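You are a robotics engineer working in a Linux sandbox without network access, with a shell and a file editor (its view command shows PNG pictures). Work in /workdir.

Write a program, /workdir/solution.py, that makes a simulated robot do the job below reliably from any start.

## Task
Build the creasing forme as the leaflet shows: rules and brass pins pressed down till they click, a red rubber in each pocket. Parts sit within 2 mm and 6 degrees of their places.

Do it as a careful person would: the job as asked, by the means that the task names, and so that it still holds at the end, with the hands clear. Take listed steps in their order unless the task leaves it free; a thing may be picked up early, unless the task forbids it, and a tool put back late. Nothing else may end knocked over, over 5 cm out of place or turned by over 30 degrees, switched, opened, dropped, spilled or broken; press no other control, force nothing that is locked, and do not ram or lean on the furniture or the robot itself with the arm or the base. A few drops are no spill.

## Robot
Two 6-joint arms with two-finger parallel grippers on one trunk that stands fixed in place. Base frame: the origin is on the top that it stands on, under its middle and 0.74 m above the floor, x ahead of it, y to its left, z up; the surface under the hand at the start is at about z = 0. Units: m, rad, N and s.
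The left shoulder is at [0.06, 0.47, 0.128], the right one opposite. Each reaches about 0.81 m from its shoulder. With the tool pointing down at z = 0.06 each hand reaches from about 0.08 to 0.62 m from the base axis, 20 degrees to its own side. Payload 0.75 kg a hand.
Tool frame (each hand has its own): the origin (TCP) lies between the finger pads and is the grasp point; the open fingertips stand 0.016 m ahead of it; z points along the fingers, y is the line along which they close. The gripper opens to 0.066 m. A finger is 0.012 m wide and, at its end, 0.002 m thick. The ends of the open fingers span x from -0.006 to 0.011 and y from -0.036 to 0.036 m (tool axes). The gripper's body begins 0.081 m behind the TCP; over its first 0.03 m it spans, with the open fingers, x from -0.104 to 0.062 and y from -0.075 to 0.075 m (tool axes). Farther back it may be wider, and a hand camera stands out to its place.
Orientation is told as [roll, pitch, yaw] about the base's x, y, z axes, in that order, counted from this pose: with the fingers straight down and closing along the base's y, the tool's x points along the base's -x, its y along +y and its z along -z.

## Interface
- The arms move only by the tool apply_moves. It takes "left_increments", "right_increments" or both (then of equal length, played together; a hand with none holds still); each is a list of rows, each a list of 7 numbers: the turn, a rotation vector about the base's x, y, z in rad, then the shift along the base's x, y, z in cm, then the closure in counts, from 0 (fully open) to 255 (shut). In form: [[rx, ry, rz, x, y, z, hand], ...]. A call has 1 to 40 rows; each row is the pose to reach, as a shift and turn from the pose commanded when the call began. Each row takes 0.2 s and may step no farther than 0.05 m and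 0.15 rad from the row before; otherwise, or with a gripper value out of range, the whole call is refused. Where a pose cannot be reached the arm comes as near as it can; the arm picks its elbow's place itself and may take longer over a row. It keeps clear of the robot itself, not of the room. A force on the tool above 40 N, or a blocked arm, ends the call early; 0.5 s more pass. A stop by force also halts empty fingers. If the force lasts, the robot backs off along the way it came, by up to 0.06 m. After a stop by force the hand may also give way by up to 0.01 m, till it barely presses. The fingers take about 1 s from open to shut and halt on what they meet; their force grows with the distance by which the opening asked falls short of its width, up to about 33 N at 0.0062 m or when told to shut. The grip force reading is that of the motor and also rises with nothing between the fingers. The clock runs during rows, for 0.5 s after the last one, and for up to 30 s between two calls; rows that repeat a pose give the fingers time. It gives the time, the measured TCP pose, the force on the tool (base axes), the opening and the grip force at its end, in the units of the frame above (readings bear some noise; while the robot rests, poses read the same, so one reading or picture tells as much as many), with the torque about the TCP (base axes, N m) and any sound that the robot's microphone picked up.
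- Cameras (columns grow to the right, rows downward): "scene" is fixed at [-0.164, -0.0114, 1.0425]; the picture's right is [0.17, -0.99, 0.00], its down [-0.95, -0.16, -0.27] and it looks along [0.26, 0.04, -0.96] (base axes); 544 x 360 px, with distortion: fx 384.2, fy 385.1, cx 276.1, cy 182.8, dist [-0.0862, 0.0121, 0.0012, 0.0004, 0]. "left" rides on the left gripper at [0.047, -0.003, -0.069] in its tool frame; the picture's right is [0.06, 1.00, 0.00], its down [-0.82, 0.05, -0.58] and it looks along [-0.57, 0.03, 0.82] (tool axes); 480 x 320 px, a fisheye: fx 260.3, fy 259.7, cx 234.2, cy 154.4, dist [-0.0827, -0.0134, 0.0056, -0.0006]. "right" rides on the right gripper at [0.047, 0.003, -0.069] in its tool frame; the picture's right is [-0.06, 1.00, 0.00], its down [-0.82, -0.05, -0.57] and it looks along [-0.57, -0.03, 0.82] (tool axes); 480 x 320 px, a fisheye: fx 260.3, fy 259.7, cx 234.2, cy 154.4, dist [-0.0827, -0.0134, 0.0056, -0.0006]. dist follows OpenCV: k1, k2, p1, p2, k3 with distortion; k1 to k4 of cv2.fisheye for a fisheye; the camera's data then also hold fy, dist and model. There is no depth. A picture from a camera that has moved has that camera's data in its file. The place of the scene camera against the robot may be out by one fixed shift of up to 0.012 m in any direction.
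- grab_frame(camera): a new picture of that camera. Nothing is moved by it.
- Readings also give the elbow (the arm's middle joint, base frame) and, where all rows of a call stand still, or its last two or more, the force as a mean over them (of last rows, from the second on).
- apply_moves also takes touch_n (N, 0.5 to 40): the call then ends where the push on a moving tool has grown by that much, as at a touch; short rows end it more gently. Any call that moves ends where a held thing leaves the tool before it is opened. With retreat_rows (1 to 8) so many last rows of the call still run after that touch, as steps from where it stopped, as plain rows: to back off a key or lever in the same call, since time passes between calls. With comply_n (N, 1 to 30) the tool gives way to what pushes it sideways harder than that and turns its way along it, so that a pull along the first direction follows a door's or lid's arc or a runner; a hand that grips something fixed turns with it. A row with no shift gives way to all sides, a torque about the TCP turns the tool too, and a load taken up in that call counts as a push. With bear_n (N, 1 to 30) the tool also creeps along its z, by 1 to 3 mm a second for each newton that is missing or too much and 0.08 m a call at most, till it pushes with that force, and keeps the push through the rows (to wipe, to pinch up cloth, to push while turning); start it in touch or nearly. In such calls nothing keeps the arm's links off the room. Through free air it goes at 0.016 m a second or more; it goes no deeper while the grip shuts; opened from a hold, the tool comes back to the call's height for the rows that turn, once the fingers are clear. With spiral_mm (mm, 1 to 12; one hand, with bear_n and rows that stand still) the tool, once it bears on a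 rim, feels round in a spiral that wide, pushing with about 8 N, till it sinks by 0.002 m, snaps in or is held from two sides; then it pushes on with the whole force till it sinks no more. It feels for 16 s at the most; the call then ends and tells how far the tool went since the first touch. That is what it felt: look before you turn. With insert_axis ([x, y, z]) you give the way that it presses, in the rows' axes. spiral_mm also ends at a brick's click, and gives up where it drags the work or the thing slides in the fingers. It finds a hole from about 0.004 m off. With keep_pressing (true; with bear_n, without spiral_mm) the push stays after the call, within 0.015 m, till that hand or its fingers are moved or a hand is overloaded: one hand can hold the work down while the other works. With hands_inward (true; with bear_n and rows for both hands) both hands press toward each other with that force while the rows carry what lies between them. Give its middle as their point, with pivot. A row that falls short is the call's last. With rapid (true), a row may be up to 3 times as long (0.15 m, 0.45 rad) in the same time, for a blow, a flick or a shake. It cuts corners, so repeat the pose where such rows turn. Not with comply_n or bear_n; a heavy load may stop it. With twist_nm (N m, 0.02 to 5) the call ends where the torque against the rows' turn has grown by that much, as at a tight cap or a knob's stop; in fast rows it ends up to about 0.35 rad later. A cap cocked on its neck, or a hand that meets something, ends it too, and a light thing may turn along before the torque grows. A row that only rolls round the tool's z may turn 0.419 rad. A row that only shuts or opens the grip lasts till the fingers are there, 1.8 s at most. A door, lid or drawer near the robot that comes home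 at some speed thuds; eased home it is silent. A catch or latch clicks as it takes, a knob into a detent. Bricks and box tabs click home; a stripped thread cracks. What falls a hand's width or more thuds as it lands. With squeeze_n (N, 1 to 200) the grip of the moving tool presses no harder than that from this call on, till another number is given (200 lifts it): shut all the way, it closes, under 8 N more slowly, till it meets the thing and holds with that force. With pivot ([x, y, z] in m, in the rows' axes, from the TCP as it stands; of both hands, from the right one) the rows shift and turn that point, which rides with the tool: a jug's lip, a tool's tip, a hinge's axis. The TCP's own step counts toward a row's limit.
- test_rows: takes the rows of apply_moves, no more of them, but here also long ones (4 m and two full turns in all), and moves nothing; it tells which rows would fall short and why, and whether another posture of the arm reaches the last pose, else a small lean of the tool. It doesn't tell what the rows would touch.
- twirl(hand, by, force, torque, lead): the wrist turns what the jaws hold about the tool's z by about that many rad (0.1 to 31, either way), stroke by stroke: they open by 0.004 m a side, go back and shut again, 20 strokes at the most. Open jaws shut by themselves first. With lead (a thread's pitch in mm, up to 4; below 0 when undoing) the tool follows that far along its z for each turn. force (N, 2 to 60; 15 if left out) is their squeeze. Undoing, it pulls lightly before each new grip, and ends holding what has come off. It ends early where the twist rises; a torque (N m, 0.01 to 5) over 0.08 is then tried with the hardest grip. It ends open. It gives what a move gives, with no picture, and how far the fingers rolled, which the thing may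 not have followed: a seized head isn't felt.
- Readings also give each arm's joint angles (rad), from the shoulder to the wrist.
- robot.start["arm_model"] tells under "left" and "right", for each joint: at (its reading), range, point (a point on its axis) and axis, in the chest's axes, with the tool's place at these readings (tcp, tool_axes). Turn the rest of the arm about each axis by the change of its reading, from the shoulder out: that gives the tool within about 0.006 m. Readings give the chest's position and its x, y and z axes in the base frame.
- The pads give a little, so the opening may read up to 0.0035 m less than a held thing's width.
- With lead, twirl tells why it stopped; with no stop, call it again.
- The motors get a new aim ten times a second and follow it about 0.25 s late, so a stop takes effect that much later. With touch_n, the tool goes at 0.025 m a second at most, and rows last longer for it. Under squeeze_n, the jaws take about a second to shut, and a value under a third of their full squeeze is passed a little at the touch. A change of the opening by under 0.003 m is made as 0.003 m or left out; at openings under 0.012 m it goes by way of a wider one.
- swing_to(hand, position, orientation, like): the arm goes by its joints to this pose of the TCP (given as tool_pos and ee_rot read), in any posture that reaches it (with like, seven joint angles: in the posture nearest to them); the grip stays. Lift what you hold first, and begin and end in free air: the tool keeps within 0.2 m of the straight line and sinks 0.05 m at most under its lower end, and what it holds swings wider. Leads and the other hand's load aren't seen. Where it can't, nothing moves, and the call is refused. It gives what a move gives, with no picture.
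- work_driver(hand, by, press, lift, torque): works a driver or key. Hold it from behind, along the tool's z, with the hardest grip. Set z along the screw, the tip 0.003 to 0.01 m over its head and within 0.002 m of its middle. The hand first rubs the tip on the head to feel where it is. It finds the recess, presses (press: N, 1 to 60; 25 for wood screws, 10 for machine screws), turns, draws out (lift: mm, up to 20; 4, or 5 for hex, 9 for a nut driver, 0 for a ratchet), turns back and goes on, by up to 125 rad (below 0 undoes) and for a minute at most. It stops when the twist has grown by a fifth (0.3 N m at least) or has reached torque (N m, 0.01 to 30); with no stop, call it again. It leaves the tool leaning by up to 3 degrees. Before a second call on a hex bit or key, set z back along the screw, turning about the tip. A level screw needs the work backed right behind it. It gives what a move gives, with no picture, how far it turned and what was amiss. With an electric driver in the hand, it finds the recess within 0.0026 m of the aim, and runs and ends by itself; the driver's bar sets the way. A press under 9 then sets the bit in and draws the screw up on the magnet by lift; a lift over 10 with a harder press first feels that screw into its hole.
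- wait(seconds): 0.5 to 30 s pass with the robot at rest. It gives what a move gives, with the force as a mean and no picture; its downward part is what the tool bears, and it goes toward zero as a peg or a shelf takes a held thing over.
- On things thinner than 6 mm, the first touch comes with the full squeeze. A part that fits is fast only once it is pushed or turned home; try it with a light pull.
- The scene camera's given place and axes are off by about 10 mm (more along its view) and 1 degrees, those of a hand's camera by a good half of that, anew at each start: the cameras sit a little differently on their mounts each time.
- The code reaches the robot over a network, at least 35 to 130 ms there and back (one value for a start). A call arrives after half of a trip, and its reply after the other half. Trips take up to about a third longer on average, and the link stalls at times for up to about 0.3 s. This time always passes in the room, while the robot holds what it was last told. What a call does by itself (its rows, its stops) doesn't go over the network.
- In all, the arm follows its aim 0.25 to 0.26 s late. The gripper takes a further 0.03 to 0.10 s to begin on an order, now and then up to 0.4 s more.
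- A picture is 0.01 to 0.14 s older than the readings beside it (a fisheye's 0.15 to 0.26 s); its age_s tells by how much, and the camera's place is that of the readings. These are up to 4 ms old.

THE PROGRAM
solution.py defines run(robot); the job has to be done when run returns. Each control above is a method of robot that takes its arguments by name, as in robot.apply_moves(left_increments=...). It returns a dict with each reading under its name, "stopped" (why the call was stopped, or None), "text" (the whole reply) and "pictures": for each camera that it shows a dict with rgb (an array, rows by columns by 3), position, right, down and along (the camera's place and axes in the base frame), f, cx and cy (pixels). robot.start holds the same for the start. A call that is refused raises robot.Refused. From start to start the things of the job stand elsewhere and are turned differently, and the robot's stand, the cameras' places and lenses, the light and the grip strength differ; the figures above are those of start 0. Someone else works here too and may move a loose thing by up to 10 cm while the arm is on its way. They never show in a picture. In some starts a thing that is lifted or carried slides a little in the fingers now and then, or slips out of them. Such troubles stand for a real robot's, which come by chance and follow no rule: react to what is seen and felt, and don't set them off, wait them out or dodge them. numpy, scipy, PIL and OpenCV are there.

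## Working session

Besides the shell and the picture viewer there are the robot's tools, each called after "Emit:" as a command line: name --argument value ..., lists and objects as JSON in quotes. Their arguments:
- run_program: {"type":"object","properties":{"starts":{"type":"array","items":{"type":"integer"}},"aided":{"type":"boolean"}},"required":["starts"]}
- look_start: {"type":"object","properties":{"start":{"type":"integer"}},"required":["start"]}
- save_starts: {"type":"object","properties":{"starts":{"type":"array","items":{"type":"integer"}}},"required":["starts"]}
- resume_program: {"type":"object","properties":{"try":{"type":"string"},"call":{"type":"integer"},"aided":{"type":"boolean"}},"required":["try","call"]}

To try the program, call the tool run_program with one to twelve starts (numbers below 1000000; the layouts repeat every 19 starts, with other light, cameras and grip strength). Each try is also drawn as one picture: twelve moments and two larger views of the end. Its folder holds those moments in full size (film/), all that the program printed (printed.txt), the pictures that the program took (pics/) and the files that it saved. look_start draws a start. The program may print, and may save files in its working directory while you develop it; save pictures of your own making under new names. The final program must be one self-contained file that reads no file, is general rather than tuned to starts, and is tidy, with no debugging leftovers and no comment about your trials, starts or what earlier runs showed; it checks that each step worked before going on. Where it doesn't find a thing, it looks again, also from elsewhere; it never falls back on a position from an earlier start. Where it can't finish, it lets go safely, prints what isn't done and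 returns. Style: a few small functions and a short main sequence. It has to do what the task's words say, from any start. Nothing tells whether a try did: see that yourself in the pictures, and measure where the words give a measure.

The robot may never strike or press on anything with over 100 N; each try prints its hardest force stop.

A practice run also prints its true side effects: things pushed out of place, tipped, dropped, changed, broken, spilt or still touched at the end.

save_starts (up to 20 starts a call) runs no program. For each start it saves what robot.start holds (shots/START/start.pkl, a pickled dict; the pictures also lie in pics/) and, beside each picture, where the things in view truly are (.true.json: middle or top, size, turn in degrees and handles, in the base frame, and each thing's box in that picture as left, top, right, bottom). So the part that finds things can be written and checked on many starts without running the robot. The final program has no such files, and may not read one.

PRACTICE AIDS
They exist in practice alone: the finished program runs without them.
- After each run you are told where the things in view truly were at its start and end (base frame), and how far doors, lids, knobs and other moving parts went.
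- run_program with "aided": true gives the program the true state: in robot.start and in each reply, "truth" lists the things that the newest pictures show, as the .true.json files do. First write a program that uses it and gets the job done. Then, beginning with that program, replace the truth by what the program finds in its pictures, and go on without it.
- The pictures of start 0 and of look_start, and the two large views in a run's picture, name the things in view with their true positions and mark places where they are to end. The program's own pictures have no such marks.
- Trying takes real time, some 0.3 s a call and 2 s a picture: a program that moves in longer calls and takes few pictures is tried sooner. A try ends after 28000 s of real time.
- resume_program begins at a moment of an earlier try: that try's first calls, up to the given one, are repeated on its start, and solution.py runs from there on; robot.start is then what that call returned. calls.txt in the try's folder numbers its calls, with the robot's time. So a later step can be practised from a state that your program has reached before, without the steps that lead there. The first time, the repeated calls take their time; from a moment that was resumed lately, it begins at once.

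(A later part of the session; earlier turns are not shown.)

```bash
cd /workdir && cat src/60_main.py; grep -n "checkpoint\|GAVE\|LOST\|TROUBLE\|failed\|END" runs/047_start975/out.txt | cut -c1-170 | tail -40
```

```text
# ---------------------------------------------------------------- the job

def find_forme(arms, forme):
    def confirm(arm, rough):
        calibrate(arm, forme, rough)
        calibrate(arm.other, forme, rough)

    search(arms, forme.name, lambda pic: spot_boards(pic, forme.size), confirm)


def find_rubber(arms):
    def confirm(arm, rough):
        rubber = survey_loose(arm, LooseRubber(), rough)
        if np.linalg.norm((rubber.pose[arm][:3, 3] - arm.shoulder)[:2]) < 0.148:
            rubber = survey_loose(arm, rubber, draw_out(arm, rubber))
        return rubber

    return search(arms, RUBBER.name, spot_rubbers, confirm)


def find_rack(arms, forme, racks, kind):
    """The rack that the next part of this kind comes from. If it seems to have none left, it is looked over once more."""
    rack = next(rack for rack in racks if rack.seats_for(kind))

    def confirm(arm, rough):
        if survey(arm, racks, rough) is not rack:
            raise Trouble('that is the other rack')
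        if not any(seat.full for seat in rack.seats_for(kind)):
            pic = arm.look()
            for seat in rack.seats_for(kind):
                leans = [rack.pose[arm] @ at(*seat.pose[:3, 1] * lean * MM) for lean in np.arange(-4.5, 5, 1.5)]
                seat.full = any((filled(pic, inv(pic.pose) @ T, seat) or 0) > 0.4 for T in leans)

    if not rack.pose or not any(seat.full for seat in rack.seats_for(kind)):
        rack.pose.clear()
        search(arms, rack.name, lambda pic: spot_boards(pic, rack.size, [board for board in [forme] + racks if board.pose]), confirm)
    return rack


def fetch(move):
    """Picks the part of a move. If that fails, the pose is avoided from then on, and a loose source is looked for anew."""
    try:
        pick(move.arm, move.source, move.seat, move.turn, move.grip)
    except Trouble:
        move.arm.failed_at.append(move.source.place_for(move.arm) @ move.seat.top @ at(yaw=move.turn) @ move.grip)
        if not move.source.fixed:
            move.source.pose.clear()
        raise


def deliver(forme, move, goal):
    """Puts the held part in the seat of its move or, failing that, in an easier one, from where it can be taken on."""
    arm, grip = move.arm, move.grip
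    empty = [(*best_turn(arm, forme, forme, seat, grip), seat) for seat in forme.seats_for(goal.kind) if not seat.full]
    others = sorted((way for way in empty if way[0] < 5 and way[2] is not move.target), key=lambda way: way[0])
    for _, turn, seat in ([(0, move.target_turn, move.target)] + others[:1]) * 2:
        seat.goal = goal
        if place(arm, forme, seat, turn, grip):
            return
        say('  GAVE UP at', seat.pose[:2, 3] * 1000)
        arm.failed_at.append(forme.pose[arm] @ seat.top @ at(yaw=turn) @ grip)
    arm.rise(30 * MM)
    tamp(arm, forme, seat.beside @ at(yaw=turn))
    raise Trouble(f'the {goal.kind.name} does not go in')


def carry(forme, move, goal):
    """Brings a part one seat farther. One that leaves the fingers over a seat is next felt for in that seat."""
    if move.arm is None:
        raise Trouble(f'no {goal.kind.name} can be brought to its place')
    say(move.seat.kind.name, [(move.arm.side, round(float(move.cost), 1), round(np.degrees(np.arccos(-move.grip[2, 2]))), move.target.pose[:2, 3] * 1000)], goal is move.target, move.arm.reply.get('clock'))
    if not move.arm.load:
        fetch(move)
    try:
        deliver(forme, move, goal)
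    except Trouble:
        say('LOST?', move.arm.opening, move.arm.heard, truth_lost(move.arm, move.seat.kind))
        for board in (forme, move.source):
            for seat in board.seats_for(goal.kind):
                seat.full |= np.linalg.norm(gap(board.pose[move.arm] @ seat.top, move.arm.tool)[3:5]) < 18 * MM
        raise


def make_fast(arms, forme, seat):
    """Presses on a rule or pin that has not clicked: on its middle, and if it stands well there, on its ends."""
    for along in {RUBBER: (), PIN: (0,)}.get(seat.kind, (0, 0.35, -0.35)):
        with suppress(Trouble):
            if not press_home(arms, forme, seat, along):
                break
        if seat.fast:
            break


def find_fallen(arms, forme, racks, kind):
    """If a rule of this kind is missing, looks for it where the last mishap was, unless it has been tried for too often."""
    missing = sum(seat.full for board in [forme] + racks for seat in board.seats_for(kind)) < len(forme.seats_for(kind))
    if kind in RULES and missing and forme.mishap is not None and forme.retrieved.count(kind) < 4:
        with suppress(Trouble):
            return survey_loose(nearest_arm(arms, forme.mishap), LyingRule(kind, forme.mishap), forme.mishap)
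    return None


def bring_next(arms, forme, racks, kind):
    """Brings one more part to the forme, a fallen one first."""
    fallen = find_fallen(arms, forme, racks, kind)
    if fallen:
        arm = next(iter(fallen.pose))
        forme.retrieved.append(kind)
        pick_lying(arm, forme, fallen)
        move = hand_over(arm, forme)
        goal = move.target
    else:
        goal, move = plan(arms, forme, find_rubber(arms) if kind is RUBBER else find_rack(arms, forme, racks, kind), kind)
    carry(forme, move, goal)


def see_to(arms, forme, seat):
    """Presses a loose part home, or else sets it in anew; a rule that had fallen and goes down but won't click, the other way up."""
    goal = seat if seat.goal.full else seat.goal
    if goal is seat:
        make_fast(arms, forme, seat)
    if seat.fast:
        return
    move = best_move(arms, forme, forme, [seat], goal)
    if move.arm and goal is seat and seat.kind in forme.retrieved and seat.high < 2 * MM:
        fetch(move)
        move.arm.rise(0.1)
        seat.full = not holds(move.arm)
        hand_back(move.arm, forme)
        move = hand_over(move.arm.other, forme)
        goal = move.target
    carry(forme, move, goal)


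def next_step(arms, forme, racks, kind):
    """Finds the forme, or sees to a part that stands loose in it, or else brings the next one."""
    loose = [seat for seat in forme.seats_for(kind) if seat.full and not seat.fast]
    if len(forme.anchor) < len(arms):
        find_forme(arms, forme)
    elif loose:
        see_to(arms, forme, loose[0])
    else:
        bring_next(arms, forme, racks, kind)


def clear_away(arms):
    """Lowers what the hands hold to the boards' height, lets go of it, and takes them off the work."""
    for arm in arms:
        with suppress(Trouble):
            if holds(arm):
                arm.go(at(z=min(BOARD_TOP - foot_of(arm, at())[2, 3], 0)) @ arm.tool, step=10 * MM)
        for _ in range(3):
            with suppress(Trouble):
                if arm.load:
                    let_go(arm)
                if not arm.parked:
                    arm.rise(HOVER)
                    arm.park()


def fit_all(arms, forme, racks, kind):
    """Fits the parts of one kind, starting afresh after each mishap."""
    for _ in range(20):
        checkpoint(arms, [forme] + racks)
        try:
            next_step(arms, forme, racks, kind)
        except Trouble as trouble:
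            print(f'Starting afresh: {trouble}.')
            forme.mishap = next((levelled(arm.tool) for arm in arms if arm.load), forme.mishap)
            clear_away(arms)
        if all(seat.fast for seat in forme.seats_for(kind)):
            return True
    return False


def run(robot):
    arms = [Arm(robot, side) for side in ('left', 'right')]
    arms[0].other, arms[1].other = arms[::-1]
    forme, racks = make_boards()
    for kind in RULES + [RUBBER, PIN]:
        if not fit_all(arms, forme, racks, kind):
            break
    clear_away(arms)
    missing = [seat.kind.name for seat in forme.seats if not seat.fast]
    print('Not fitted: ' + ', '.join(missing) + '.' if missing else 'The forme is built.')
    say('END', missing, final_truth(arms))
1351:checkpoint 1752
1360:  failed the brass pin was not gripped
1361:TROUBLE Starting afresh: the brass pin was not gripped.
1362:checkpoint 1770
1370:  failed the brass pin was not gripped
1371:TROUBLE Starting afresh: the brass pin was not gripped.
1372:checkpoint 1785
1380:  failed the brass pin was not gripped
1381:TROUBLE Starting afresh: the brass pin was not gripped.
1382:checkpoint 1801
1386:  failed the arm fell short
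1387:TROUBLE Starting afresh: the arm fell short.
1388:checkpoint 1807
1396:  failed the brass pin was not gripped
1397:TROUBLE Starting afresh: the brass pin was not gripped.
1398:checkpoint 1822
1406:  failed the brass pin was not gripped
1407:TROUBLE Starting afresh: the brass pin was not gripped.
1408:checkpoint 1838
1418:  failed the brass pin was not gripped
1419:TROUBLE Starting afresh: the brass pin was not gripped.
1420:checkpoint 1857
1428:  failed the brass pin was not gripped
1429:TROUBLE Starting afresh: the brass pin was not gripped.
1430:checkpoint 1873
1434:  failed the arm fell short
1435:TROUBLE Starting afresh: the arm fell short.
1436:checkpoint 1879
1444:  failed the brass pin was not gripped
1445:TROUBLE Starting afresh: the brass pin was not gripped.
1446:checkpoint 1894
1454:  failed the brass pin was not gripped
1455:TROUBLE Starting afresh: the brass pin was not gripped.
1456:checkpoint 1910
1464:  failed the brass pin was not gripped
1465:TROUBLE Starting afresh: the brass pin was not gripped.
1466:checkpoint 1925
1474:  failed the brass pin was not gripped
1475:TROUBLE Starting afresh: the brass pin was not gripped.
1477:END ['brass pin'] ej:30/0 ej:30/0 ej:30/0 ej:30/0 lo:28/0 lo:28/0 lo:28/0 lo:28/0 me:28/0 me:28/0 me:28/0 sh:28/0 sh:28/0 sh:28/0 sh:28/0 br:28/1
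```

```bash
cd /workdir && grep -n "^brass pin" runs/047_start975/out.txt | cut -c1-170 | head; n=$(grep -n "^brass pin" runs/047_start975/out.txt | head -1 | cut -d: -f1); sed -n "${n},1350p" runs/047_start975/out.txt | grep -v "push \|raw swing" | cut -c1-150 | head -150
```

```text
892:brass pin [('left', 4.1, 20, array([100., -88.]))] True 703.7
1133:brass pin [('left', 2.6, 20, array([119.,  18.]))] True 1436.7
1189:brass pin [('left', 3.7, 35, array([-85., -88.]))] True 1521.7
1332:brass pin [('left', 0.0, 0, array([-85., -88.]))] True 1726.2
1343:brass pin [('left', 4.1, 35, array([-85., -88.]))] True 1747.7
1353:brass pin [('left', 0.0, 0, array([-85., -88.]))] True 1768.1
1364:brass pin [('left', 5.3, 35, array([-85., -88.]))] True 1791.1
1374:brass pin [('left', 0.0, 0, array([-85., -88.]))] True 1813.8
1384:brass pin [('left', 5.2, 35, array([-85., -88.]))] True 1833.9
1390:brass pin [('left', 5.4, 20, array([-85., -88.]))] True 1846.3
brass pin [('left', 4.1, 20, array([100., -88.]))] True 703.7
      sight rack of long rules 115 1.00 [ 0.07  0.37  0.25  2.49  1.33 -1.41]
      sight rack of long rules 107 0.86 [-0.09  0.18  0.03  1.12  1.24  1.41]
      sight rack of long rules 108 0.89 [ 0.36  0.31 -0.32 -0.01 -0.22 -0.75]
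      sight rack of long rules 100 0.87 [-0.01 -0.07 -0.01  0.57  0.09  0.36]
      sight rack of long rules 100 0.88 [ 0.04  0.05 -0.03 -0.25 -0.08 -0.08]
  closed brass pin [-0.82 -0.46  0.54 -0.03  1.2  -1.02] opening 0.0087
      sight forme 148 0.84 [ 0.25  0.33  0.19  3.58  1.71 -1.29]
      sight forme 120 0.85 [ 0.1   0.27 -0.07 -0.36 -0.73 -0.74]
      sight forme 105 0.76 [-0.01 -0.09  0.07  0.36  0.13  0.63]
  tamp [ 0.17  0.63 -0.26 -1.56 -0.84 -0.56] -
      sight forme 130 0.84 [-0.05  0.07 -0.04 -0.18 -0.18 -0.17]
  hold 0.618 0.4 0.0 -
  off [ 0.    1.09  0.   -0.01  0.   -1.53]
      sight forme 116 0.76 [ 0.14  0.01 -0.05 -0.24  0.29 -0.5 ]
      sight forme 134 0.84 [-0.04  0.02 -0.02  0.42  0.2  -0.11]
      sight forme 101 0.69 [-0.01  0.1  -0.05  0.23 -0.42  0.8 ]
      sight forme 113 0.72 [-0.05  0.    0.05  0.14 -0.26  0.26]
  enter 0 2 [0.   0.18] q2 0.83 miss
      sight forme 90 0.66 [ 0.29 -0.03  0.06  0.24 -0.03 -0.6 ]
    stage [ 0.   -1.76 -2.92] low 0.0 -
      sight forme 87 0.62 [-0.25  0.18 -0.27 -0.15  0.59 -0.23]
    stage [ 0.   -0.61 -5.98] low 0.0 -
      sight forme 90 0.64 [-0.09  0.13 -0.13 -0.53  0.    0.37]
    stage [ 0.   -0.55 -6.06] low -2.2 -
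      sight forme 102 0.86 [ 0.07 -0.33  0.25 -0.6  -0.66 -0.76]
    stage [ 0.    3.18 -3.08] low -2.5 -
      sight forme 109 0.92 [ 0.03 -0.17  0.17  0.56  0.47  0.04]
      sight forme 98 0.82 [ 0.02  0.07 -0.07  0.05 -0.09 -0.36]
      sight forme 108 0.91 [-0.08 -0.17  0.11 -0.01 -0.16  0.42]
      sight forme 105 0.88 [ 0.03  0.06  0.06  0.63 -0.1  -0.11]
      sight forme 105 0.89 [ 0.    0.07 -0.1  -1.15 -0.16 -0.1 ]
      sight forme 107 0.90 [ 0.12  0.03 -0.06 -0.14  0.5  -0.62]
      sight forme 100 0.84 [-0.15  0.01 -0.    0.07 -0.39  1.07]
      sight forme 104 0.88 [-0.08 -0.19  0.1   0.26 -0.05  0.44]
      sight forme 106 0.89 [ 0.1   0.08  0.07  0.61  0.63 -0.43]
  pushed 8.5 left 7.8  -
  failed the brass pin does not go down
      sight forme 123 0.93 [-0.02  0.22 -0.3  -0.52 -0.25  0.07]
      sight forme 119 0.83 [ 0.02 -0.12  0.11  0.17 -0.44  0.05]
      sight forme 119 0.85 [ 0.07 -0.04 -0.03 -0.05  0.54 -0.12]
      sight forme 119 0.84 [-0.07  0.01  0.01  0.06 -0.47  0.31]
      sight forme 107 0.79 [0.08 0.   0.06 0.42 0.55 0.04]
  tamp [-0.24  0.21 -0.37 -0.48 -1.71 -0.59] -
      sight forme 128 0.82 [-0.14  0.06 -0.01 -0.5  -0.03 -0.31]
  hold 0.629 0.8 -12.0 -
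  off [ 0.   13.3   0.   -1.56  0.   -2.15]
      sight forme 117 0.81 [-0.2  -0.41  0.02 -0.06  0.23  0.77]
      sight forme 114 0.80 [ 0.17  0.29 -0.07 -0.23 -0.63 -0.56]
      sight forme 108 0.78 [ 0.07  0.04  0.05  0.03  0.37 -0.21]
  tamp [-0.22  0.21  0.18 -1.04 -0.3  -0.4 ] -
      sight forme 113 0.74 [ 0.06 -0.01  0.02  0.62 -0.12  0.41]
      sight forme 127 0.79 [ 0.04 -0.04  0.08  0.05  0.27 -0.14]
      sight forme 113 0.73 [-0.16  0.05 -0.03  0.13 -0.55  0.32]
  closed brass pin [-0.02  0.27 -0.11  0.23  0.16 -1.2 ] opening 0.0087
      sight forme 132 0.84 [ 0.17  0.17 -0.03 -0.39  0.23 -1.58]
  hold 0.686 -1.4 0.0 -
      sight forme 111 0.76 [ 0.08 -0.05 -0.14  0.05  0.11  0.61]
      sight forme 130 0.85 [-0.2   0.02 -0.05 -0.2  -0.41  0.5 ]
      sight forme 114 0.74 [ 0.28  0.18 -0.    0.17  0.55 -0.4 ]
  enter 1 2 [0.   0.18] q2 0.85 miss
      sight forme 84 0.62 [-0.08 -0.12  0.14  1.43 -0.41  0.24]
    stage [ 0.   -1.91 -1.87] low 0.0 -
      sight forme 83 0.59 [ 0.12  0.21  0.08 -1.16 -0.09  0.61]
    stage [ 0.    1.03 -5.61] low 0.0 -
      sight forme 81 0.60 [-0.08 -0.18 -0.1   0.41  0.39 -1.52]
    stage [ 0.    2.07 -7.44] low -1.8 -
      sight forme 101 0.84 [-0.22 -0.23  0.01 -0.89 -0.32  1.2 ]
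    stage [ 0.    5.36 -3.33] low -2.5 -
  failed the corner slid over the seat
      sight forme 127 0.98 [-0.03 -0.03 -0.09 -0.08 -0.18 -0.15]
      sight forme 110 0.82 [ 0.04  0.07  0.12  0.49 -0.    0.06]
      sight forme 115 0.85 [ 0.04 -0.01  0.   -0.09  0.5  -0.34]
      sight forme 117 0.85 [-0.15 -0.03 -0.01 -0.65 -0.69  0.99]
      sight forme 107 0.79 [ 0.12 -0.02 -0.02  1.18  0.55 -0.43]
  tamp [ 0.04  0.44 -0.23 -2.55 -0.49 -0.68] -
      sight forme 135 0.86 [-0.06  0.1   0.02 -0.84  0.17 -0.9 ]
  hold 0.612 2.2 -16.5 -
  off [ 0.   16.68  0.   -1.06  0.   -1.35]
      sight forme 109 0.79 [ 0.   -0.13 -0.2  -0.39 -0.35  0.25]
      sight forme 109 0.76 [ 0.01  0.01  0.07 -0.23  0.15  0.76]
      sight forme 107 0.77 [ 0.02 -0.07 -0.01  0.32  0.14 -0.19]
  tamp [-0.17  0.41 -0.05 -1.73 -2.09 -0.86] -
      sight forme 128 0.79 [ 0.1   0.19  0.06  0.48 -0.74 -0.23]
      sight forme 117 0.72 [-0.02  0.03  0.09  0.39  0.53 -0.02]
      sight forme 115 0.72 [-0.05  0.06  0.03 -0.47  0.   -0.46]
  closed brass pin [ 0.41  0.46  0.05  0.65  0.2  -0.75] opening 0.0087
      sight forme 143 0.88 [-0.09 -0.08 -0.11 -0.08  0.09  0.12]
  hold 0.589 -2.0 0.0 -
      sight forme 77 0.82 [ 0.03 -0.19 -0.06  0.13  0.65 -0.09]
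      sight forme 74 0.84 [-0.13 -0.13 -0.02  0.19 -0.28  0.26]
      sight forme 69 0.80 [ 0.2   0.21 -0.02  0.04  0.38 -0.7 ]
      sight forme 72 0.82 [ 0.02 -0.07 -0.08 -0.46 -0.22  0.28]
  enter 2 2 [ 0.   -0.18] q2 0.94 miss
      sight forme 62 0.83 [-0.13 -0.07  0.   -0.63 -0.15  0.62]
    stage [ 0.   -4.07 -3.75] low 0.0 -
      sight forme 53 0.71 [-0.06 -0.06  0.18  0.82  0.38 -0.8 ]
    stage [ 0.   -0.98 -7.39] low 0.0 -
      sight forme 70 0.85 [-0.15 -0.14 -0.01  0.79 -0.48  0.59]
    stage [ 0.    0.46 -5.66] low -2.5 -
      sight forme 82 0.89 [ 0.21  0.33  0.07 -1.2  -0.6  -0.73]
    stage [ 0.    1.27 -2.49] low -2.5 -
      sight forme 83 0.91 [ 0.02 -0.14  0.24  0.58  0.92 -0.6 ]
      sight forme 83 0.91 [ 0.02  0.02 -0.12 -0.39 -0.14  0.11]
      sight forme 83 0.89 [-0.03  0.17 -0.16 -0.11 -0.68  1.15]
      sight forme 82 0.90 [ 0.08  0.1   0.05  0.54  0.21 -0.55]
      sight forme 81 0.91 [ 0.01 -0.07 -0.02 -0.2   0.39 -0.1 ]
      sight forme 81 0.90 [ 0.01 -0.17  0.03 -0.03  0.06 -0.03]
      sight forme 82 0.92 [-0.08  0.12 -0.02  0.09 -0.33  0.01]
      sight forme 82 0.91 [ 0.06  0.02 -0.02 -0.07  0.4  -0.01]
      sight forme 82 0.92 [-0.09 -0.03 -0.06  0.06 -0.75  0.52]
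  pushed 8.5 left 8.7  -
  failed the brass pin does not go down
      sight forme 128 0.99 [-0.01 -0.    0.03 -0.26 -0.15  0.81]
      sight forme 116 0.85 [ 0.08 -0.04  0.12  0.94  0.14 -0.7 ]
      sight forme 118 0.86 [ 0.03  0.18 -0.14 -1.54 -0.04 -0.16]
      sight forme 113 0.84 [-0.02 -0.12  0.13  0.83  0.39  0.19]
  tamp [ 0.16  0.9  -0.25 -1.66 -0.61 -0.93] -
      sight forme 133 0.86 [-0.02  0.12 -0.1  -0.61 -0.09  0.2 ]
  hold 0.565 -1.4 13.5 -
  off [  0.   -13.06   0.     5.35   0.    -0.71]
      sight forme 133 0.94 [-0.11 -0.07 -0.01  0.32 -0.35  1.04]
      sight forme 123 0.90 [ 0.13  0.05  0.04  1.33  1.02 -1.49]
  tamp [ 0.1   0.3  -0.58 -1.86 -1.    0.74] -
      sight forme 116 0.74 [ 0.22  0.    0.03 -1.33  0.61 -1.34]
      sight forme 126 0.81 [-0.15 -0.09 -0.03  0.99 -1.13  1.58]
      sight forme 118 0.72 [ 0.05  0.03  0.05 -1.    0.2   0.15]
  closed brass pin [-0.01 -0.17 -0.   -0.7   0.59 -0.56] opening 0.0087
      sight forme 131 0.83 [-0.17  0.05 -0.12 -0.14 -0.36  0.21]
  hold 0.597 -1.6 0.0 -
      sight forme 107 0.73 [ 0.1   0.08  0.09  0.9  -0.19  0.06]
      sight forme 134 0.86 [-0.09 -0.02 -0.04 -0.19 -0.15 -0.66]
      sight forme 110 0.73 [0.14 0.06 0.11 0.4  0.42 0.07]
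      sight forme 117 0.75 [-0.06 -0.03 -0.1   0.1  -0.02  0.35]
      sight forme 108 0.71 [ 0.   -0.04  0.08  0.21 -0.26  0.45]
  enter 3 2 [0.   0.18] q2 0.83 miss
      sight forme 93 0.65 [ 0.22  0.07 -0.11 -0.29  0.27 -0.54]
    stage [ 0.    0.04 -1.74] low 0.0 -
      sight forme 85 0.60 [-0.15  0.   -0.04 -0.14  0.02 -0.06]
    stage [ 0.    3.59 -5.29] low 0.0 -
  failed the corner slid over the seat
      sight forme 130 0.96 [-0.01 -0.05 -0.16 -1.74 -0.13  0.14]
      sight forme 122 0.87 [ 0.   -0.1   0.21  0.65  0.31 -0.62]
      sight forme 115 0.83 [-0.17 -0.1   0.07  1.01 -0.52  0.82]
      sight forme 109 0.82 [ 0.09 -0.07  0.06 -0.55  0.37 -0.45]
  tamp [-0.24  0.68 -0.29 -0.31 -0.17 -0.33] -
      sight forme 141 0.89 [-0.15  0.08 -0.05 -0.26 -0.1   0.06]
  hold 0.684 1.8 -18.0 -
  off [ 0.   18.86  0.   -1.67  0.   -0.77]
      sight forme 111 0.77 [ 0.2   0.02 -0.08  0.33  0.39 -0.27]
```

View /workdir/runs/047_start975/film.png

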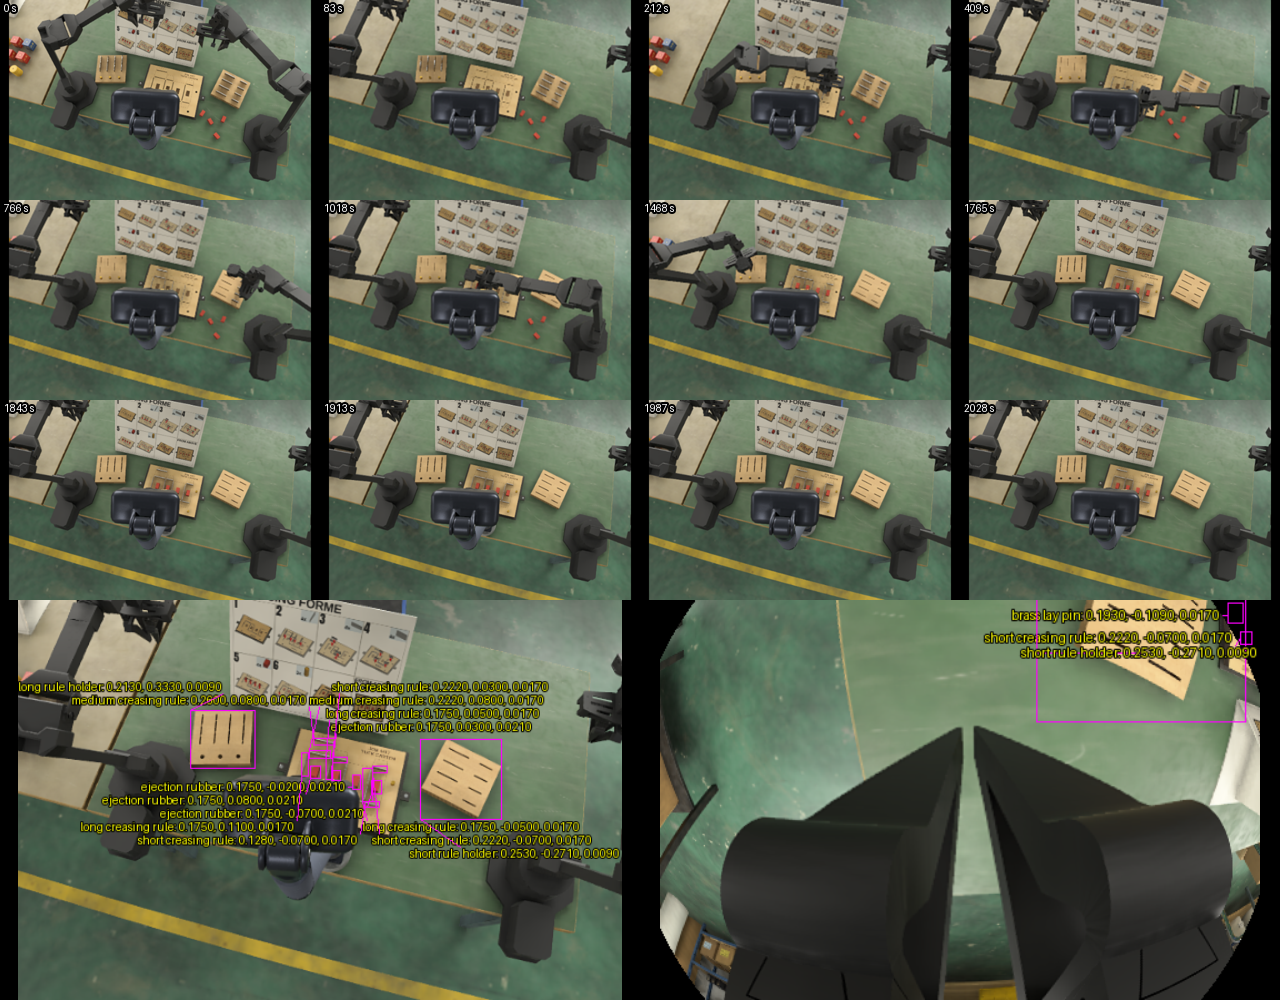

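```bash
cd /workdir && sed -n "1189,1345p" runs/047_start975/out.txt | grep -v "raw swing\|sight" | cut -c1-190 | head -90; sed -n "892,1133p" runs/047_start975/out.txt | grep  "failed\|GAVE\|placed\|enter\|pushed" | cut -c1-120 | tail -22
```

```text
brass pin [('left', 3.7, 35, array([-85., -88.]))] True 1521.7
  closed brass pin [ 0.09 -0.01 -0.08  0.31  0.29 -0.63] opening 0.0087
  tamp [ 0.38 -0.7  -0.18  0.92  2.03 -1.83] brass  [0.103, 0.095, 0.029] y-70 t1 [0.017, 0.04] dz13.7
  hold 0.584 0.8 0.0 brass  [0.101, 0.094, 0.052] y-70 t1 [0.041, 0.064] dz14.0
  off [ 0.   -0.69  0.   -1.07  0.   -2.52]
  enter 0 2 [0.   0.78] q2 1.40 miss
    stage [ 0.   -0.37  0.16] low 0.0 brass  [0.092, 0.091, 0.029] y-72 t25 [0.016, 0.042] dz11.0
    stage [ 0.   -0.59 -0.03] low 2.1 brass  [0.092, 0.091, 0.029] y-72 t25 [0.016, 0.042] dz10.7
    stage [ 0.   -1.02 -1.38] low 2.5 brass  [0.092, 0.092, 0.029] y-72 t25 [0.016, 0.042] dz9.4
    stage [ 0.   -0.67 -1.78] low 2.5 brass  [0.092, 0.092, 0.029] y-72 t25 [0.016, 0.042] dz8.5
    stage [ 0.   -0.96 -3.19] low 2.5 brass  [0.086, 0.093, 0.029] y-71 t11 [0.016, 0.041] dz10.3
      push 1.5 high 8.8 sw 6 [ 4.38 -1.83]  brass  [0.086, 0.093, 0.029] y-71 t11 [0.016, 0.041] dz10.3
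      push 1.5 high 8.1 sw 6 [ 4.53 -1.95]  brass  [0.086, 0.093, 0.029] y-71 t13 [0.016, 0.041] dz10.1
      push 3.1 high 8.1 sw 6 [ 4.5 -1.8]  brass  [0.086, 0.093, 0.029] y-71 t13 [0.016, 0.041] dz10.1
      push 3.1 high 8.7 sw 5 [ 3.47 -2.07]  brass  [0.086, 0.093, 0.029] y-71 t13 [0.016, 0.041] dz10.5
      push 3.1 high 7.8 sw 4 [ 5.68 -1.72]  brass  [0.086, 0.093, 0.029] y-71 t13 [0.016, 0.041] dz9.4
      push 3.1 high 7.5 sw 3 [ 6.88 -1.71]  brass  [0.086, 0.093, 0.029] y-70 t13 [0.016, 0.041] dz9.5
      push 3.1 high 7.8 sw 2 [ 3.4  -1.77]  brass  [0.086, 0.093, 0.029] y-70 t13 [0.016, 0.041] dz9.8
      push 3.1 high 7.6 sw 1 [ 2.16 -2.11]  brass  [0.086, 0.094, 0.029] y-70 t15 [0.016, 0.041] dz8.5
      push 3.1 high 7.3 sw 0 [ 4.67 -2.02]  brass  [0.085, 0.094, 0.028] y-70 t16 [0.016, 0.041] dz10.0
      push 5.3 high 7.2 sw 0 [ 4.45 -2.06]  brass  [0.085, 0.094, 0.028] y-70 t15 [0.016, 0.041] dz9.5
      push 5.3 high 6.5 sw 0 [ 4.08 -1.98]  brass  [0.085, 0.094, 0.028] y-70 t16 [0.015, 0.041] dz8.7
      push 5.3 high 5.5 sw 0 [ 3.42 -2.06]  brass  [0.085, 0.094, 0.028] y-70 t17 [0.015, 0.041] dz7.8
      push 5.3 high 3.6 sw 0 [ 2.65 -1.84]  brass  [0.085, 0.094, 0.028] y-69 t18 [0.015, 0.041] dz5.9
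      push 8.5 high 3.5 sw 0 [ 2.38 -2.2 ]  brass  [0.085, 0.094, 0.028] y-69 t18 [0.015, 0.041] dz5.7
      push 12.9 high 3.5 sw 0 [ 2.38 -2.2 ]  brass  [0.085, 0.094, 0.028] y-69 t18 [0.015, 0.041] dz5.7
    * 1597.2 stopped in row 2 (left hand): the force on the tool passed its limit at 51 N (the readings are from after the stop); the commanded pose is now the measured one
  failed stopped in row 2 (left hand): the force on the tool passed its limit at 51 N (the readings are from after the stop); the commanded pose is now the measured one
  tamp [ 0.73 -0.1  -0.35  0.75  4.12 -7.98] brass  [0.104, 0.097, 0.03] y-71 t19 [0.017, 0.043] dz4.9
  hold 0.64 1.0 -19.5 brass  [0.102, 0.093, 0.054] y-70 t19 [0.041, 0.067] dz4.9
  off [ 0.   18.71  0.   -2.99  0.   -9.23]
    * 1615.7 stopped in row 5 (left hand): the force on the tool passed its limit at 51 N (the readings are from after the stop); the commanded pose is now the measured one
  failed stopped in row 5 (left hand): the force on the tool passed its limit at 51 N (the readings are from after the stop); the commanded pose is now the measured one
    * 1624.8 stopped in row 6 (left hand): the force on the tool passed its limit at 46 N (the readings are from after the stop); the commanded pose is now the measured one
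  failed stopped in row 6 (left hand): the force on the tool passed its limit at 46 N (the readings are from after the stop); the commanded pose is now the measured one
    * 1633.8 stopped in row 5 (left hand): the force on the tool passed its limit at 50 N (the readings are from after the stop); the commanded pose is now the measured one
  failed stopped in row 5 (left hand): the force on the tool passed its limit at 50 N (the readings are from after the stop); the commanded pose is now the measured one
    * 1642.6 stopped in row 4 (left hand): the force on the tool passed its limit at 45 N (the readings are from after the stop); the commanded pose is now the measured one
  failed stopped in row 4 (left hand): the force on the tool passed its limit at 45 N (the readings are from after the stop); the commanded pose is now the measured one
    * 1651.7 stopped in row 5 (left hand): the force on the tool passed its limit at 53 N (the readings are from after the stop); the commanded pose is now the measured one
  failed stopped in row 5 (left hand): the force on the tool passed its limit at 53 N (the readings are from after the stop); the commanded pose is now the measured one
  GAVE UP at [-85. -88.]
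    * 1660.9 stopped in row 7 (left hand): the force on the tool passed its limit at 47 N (the readings are from after the stop); the commanded pose is now the measured one
  failed stopped in row 7 (left hand): the force on the tool passed its limit at 47 N (the readings are from after the stop); the commanded pose is now the measured one
    * 1669.7 stopped in row 5 (left hand): the force on the tool passed its limit at 41 N (the readings are from after the stop); the commanded pose is now the measured one
  failed stopped in row 5 (left hand): the force on the tool passed its limit at 41 N (the readings are from after the stop); the commanded pose is now the measured one
    * 1678.5 stopped in row 4 (left hand): the force on the tool passed its limit at 52 N (the readings are from after the stop); the commanded pose is now the measured one
  failed stopped in row 4 (left hand): the force on the tool passed its limit at 52 N (the readings are from after the stop); the commanded pose is now the measured one
    * 1687.9 stopped in row 7 (left hand): the force on the tool passed its limit at 48 N (the readings are from after the stop); the commanded pose is now the measured one
  failed stopped in row 7 (left hand): the force on the tool passed its limit at 48 N (the readings are from after the stop); the commanded pose is now the measured one
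    * 1696.5 stopped in row 3 (left hand): the force on the tool passed its limit at 46 N (the readings are from after the stop); the commanded pose is now the measured one
  failed stopped in row 3 (left hand): the force on the tool passed its limit at 46 N (the readings are from after the stop); the commanded pose is now the measured one
    * 1705.3 stopped in row 5 (left hand): the force on the tool passed its limit at 54 N (the readings are from after the stop); the commanded pose is now the measured one
  failed stopped in row 5 (left hand): the force on the tool passed its limit at 54 N (the readings are from after the stop); the commanded pose is now the measured one
  GAVE UP at [-85. -88.]
    * 1712.9 stopped in row 6 (left hand): the force on the tool passed its limit at 48 N (the readings are from after the stop); the commanded pose is now the measured one
  failed stopped in row 6 (left hand): the force on the tool passed its limit at 48 N (the readings are from after the stop); the commanded pose is now the measured one
LOST? 0.0086  (array([0.1 , 0.09, 0.04]), [])
TROUBLE Starting afresh: stopped in row 6 (left hand): the force on the tool passed its limit at 48 N (the readings are from after the stop); the commanded pose is now the measured one.
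checkpoint 1719
survey rack of long rules 393 0.99 0.93 [  0.63   0.2  -76.57 210.42 332.98  16.01]
brass pin [('left', 0.0, 0, array([-85., -88.]))] True 1726.2
  closed brass pin [-0.03 -0.18  0.26  0.06 -0.97 -0.56] opening 0.0
  failed the brass pin was not gripped
TROUBLE Starting afresh: the brass pin was not gripped.
checkpoint 1737
survey rack of long rules 387 1.00 0.80 [  0.81   0.03 -76.51 210.19 333.11  16.05]
brass pin [('left', 4.1, 35, array([-85., -88.]))] True 1747.7
  enter 0 2 [0.   0.18] q2 0.83 miss
  pushed 8.5 left 7.8  -
  failed the brass pin does not go down
  enter 1 2 [0.   0.18] q2 0.85 miss
  failed the corner slid over the seat
  enter 2 2 [ 0.   -0.18] q2 0.94 miss
  pushed 8.5 left 8.7  -
  failed the brass pin does not go down
  enter 3 2 [0.   0.18] q2 0.83 miss
  failed the corner slid over the seat
  enter 4 2 [0.   0.18] q2 0.85 miss
  pushed 8.5 left 5.6  -
  placed 4  -
  pushed 8.5 left 2.1 snap -
```

```bash
cd /workdir && cat dev/pstat.py; python3 dev/pstat.py 047 | cut -c1-220; cat dev/pinab.py
```

```text
import re,sys,glob,collections
tot=collections.Counter(); by=collections.defaultdict(collections.Counter)
for pat in sys.argv[1:]:
  for f in sorted(glob.glob(f'runs/{pat}_start*/out.txt')):
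    kind=None; row=[]
    for l in open(f):
        m=re.match(r"(long rule|medium rule|short rule|rubber|brass pin) \[\('(\w+)', ([\d.]+), (-?\d+), array\(\[(.*)\]\)",l)
        if m:
            kind=m[1]; 
            if kind=='brass pin': row.append(' | '+m[2][0]+m[4]+'@'+m[5].split(',')[0].strip(' .')+' ')
        m=re.match(r"  enter (\d)",l)
        if m: by[kind]['enter']+=1; att=m[1]
        m=re.match(r"  failed (.*)",l)
        if m and kind:
            k=re.sub(r'the (long rule|medium rule|short rule|rubber|brass pin) ','',m[1])[:28]; by[kind][k]+=1
            if kind=='brass pin' and 'can be brought' not in l: row.append('D' if 'go down' in l else 'S' if 'sink' in l else 'O' if 'slid' in l else '?')
        m=re.match(r"  placed (\d)",l)
        if m:
            by[kind]['placed%s'%m[1]]+=1
            if kind=='brass pin': row.append('+' if 'snap' in l else '.')
    print(f.split('/')[1],''.join(row))
for k,v in by.items(): print(k,dict(v))
047_start969  | l20@119 . | l10@100 . | l0@-85 +
047_start971  | l20@100 + | l20@119 SD. | l0@-85 SSS+
047_start972  | r0@-85 . | l10@100 + | r0@-85 . | l10@119 + | r0@-85 +
047_start973  | l20@100 + | l20@119 S+ | l0@-85 +
047_start974  | r35@119 . | l20@100 . | r35@119 ?. | r20@-85 .
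047_start975  | l20@100 DODO. | l20@119 . | l35@-85 ????????????? | l0@-85 ? | l35@-85 ? | l0@-85 ? | l35@-85 ? | l0@-85 ? | l35@-85 ? | l20@-85 ? | l0@-85 ? | l20@-85 ? | l0@-85 ? | l28@-85 ? | l20@-85 ? | l10@-85 ? | l
047_start976  | l20@119 . | l10@100 + | l0@-85 +
047_start978  | l20@119 + | l20@100 . | l0@-85 +
047_start980  | l20@100 . | l20@119 S. | l0@-85 +
047_start982  | r10@100 + | r0@119 + | r0@-85 +
047_start987  | l20@119 . | l20@100 . | l20@-85 +
047_start993  | r35@119 ????. | l20@100 .? | l20@100 + | r35@119 . | r20@-85 +
long rule {'enter': 58, 'placed0': 45, 'the corner does not sink int': 2, 'placed1': 5, 'the corner slid over the sea': 5, 'placed2': 1}
medium rule {'enter': 81, 'placed0': 37, 'does not go down': 2, 'placed1': 10, 'the corner slid over the sea': 17, 'the corner does not sink int': 9, 'placed2': 2, 'placed3': 3, 'placed5': 1}
short rule {'enter': 69, 'placed0': 42, 'the corner does not sink int': 15, 'the corner slid over the sea': 2, 'placed3': 1, 'does not go down': 1, 'placed1': 7, 'placed2': 1}
rubber {'enter': 51, 'placed0': 51}
brass pin {'enter': 52, 'placed0': 33, 'the corner does not sink int': 6, 'does not go down': 3, 'placed2': 1, 'placed3': 1, 'placed1': 3, 'cannot be tilted at its seat': 5, 'the corner slid over the sea': 2, 'placed4': 

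_enter = enter
TEST = dict(bias=0)
def enter(arm, forme, mouth, attempt):
    if not attempt:
        level = np.cross([0, 1, 0], arm.held[:3, 2])
        arm.held = at(*unit(level) * TEST['bias'] * MM) @ arm.held
    say('  ENTER', attempt, TEST['name'], TEST['bias'])
    return _enter(arm, forme, mouth, attempt)

def run(robot):
    global BLOCK_ENTRY
    robot = spy(robot)
    arms = [Arm(robot, side) for side in ('left', 'right')]
    arms[0].other, arms[1].other = arms[::-1]
    forme, racks = make_boards()
    find_forme(arms, forme)
    seats, here, plain = forme.seats_for(PIN), None, BLOCK_ENTRY.copy()
    PIN.tilt = np.array([26, 0]) * DEG
    firm = np.array([[-2.0, -3.0, 2.0, 1, 1, 0.0, 0.0, 0.0, 0, 0.0],
 [-2.0, -3.0, -2.5, 1, 1, 0.0, 0.0, -1.0, 3, -1.2],
 [0.7, -0.5, -4.0, 1, 1, 0.0, 0.4, -2.5, 4, -2.2],
 [0.3, 0.3, -3.8, 0, 0, 0.0, 0.2, -2.5, 6, -1.2]])
    for n in range(20):
        TEST.update(bias=(1.6, -1.6, 2.4, -2.4, 0)[n // 2 % 5], name='firm' if n % 2 else 'steep')
        BLOCK_ENTRY = firm if n % 2 else plain
        try:
            if here is None:
                rack = find_rack(arms, forme, racks, PIN)
                moves = [best_move(arms, forme, rack, [s for s in rack.seats_for(PIN) if s.full], t) for t in seats if not t.full]
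                move = min(moves, key=lambda m: m.cost)
            else:
                moves = [best_move(arms, forme, forme, [here], t) for t in seats if not t.full]
                good = [m for m in moves if m.cost < 4]
                move = good[n // 2 % len(good)] if good else best_move(arms, forme, forme, [here], here)
            here = None
            carry(forme, move, Seat(PIN, 0, 0))
            here = next(s for s in [move.target] + seats if s.full and not s.fast) if not move.target.fast else None
            if move.target.fast: here = move.target; here.fast = False; say('CLICKED')
        except Trouble as trouble:
            print(f'Starting afresh: {trouble}.')
            clear_away(arms)
    say('END')
```

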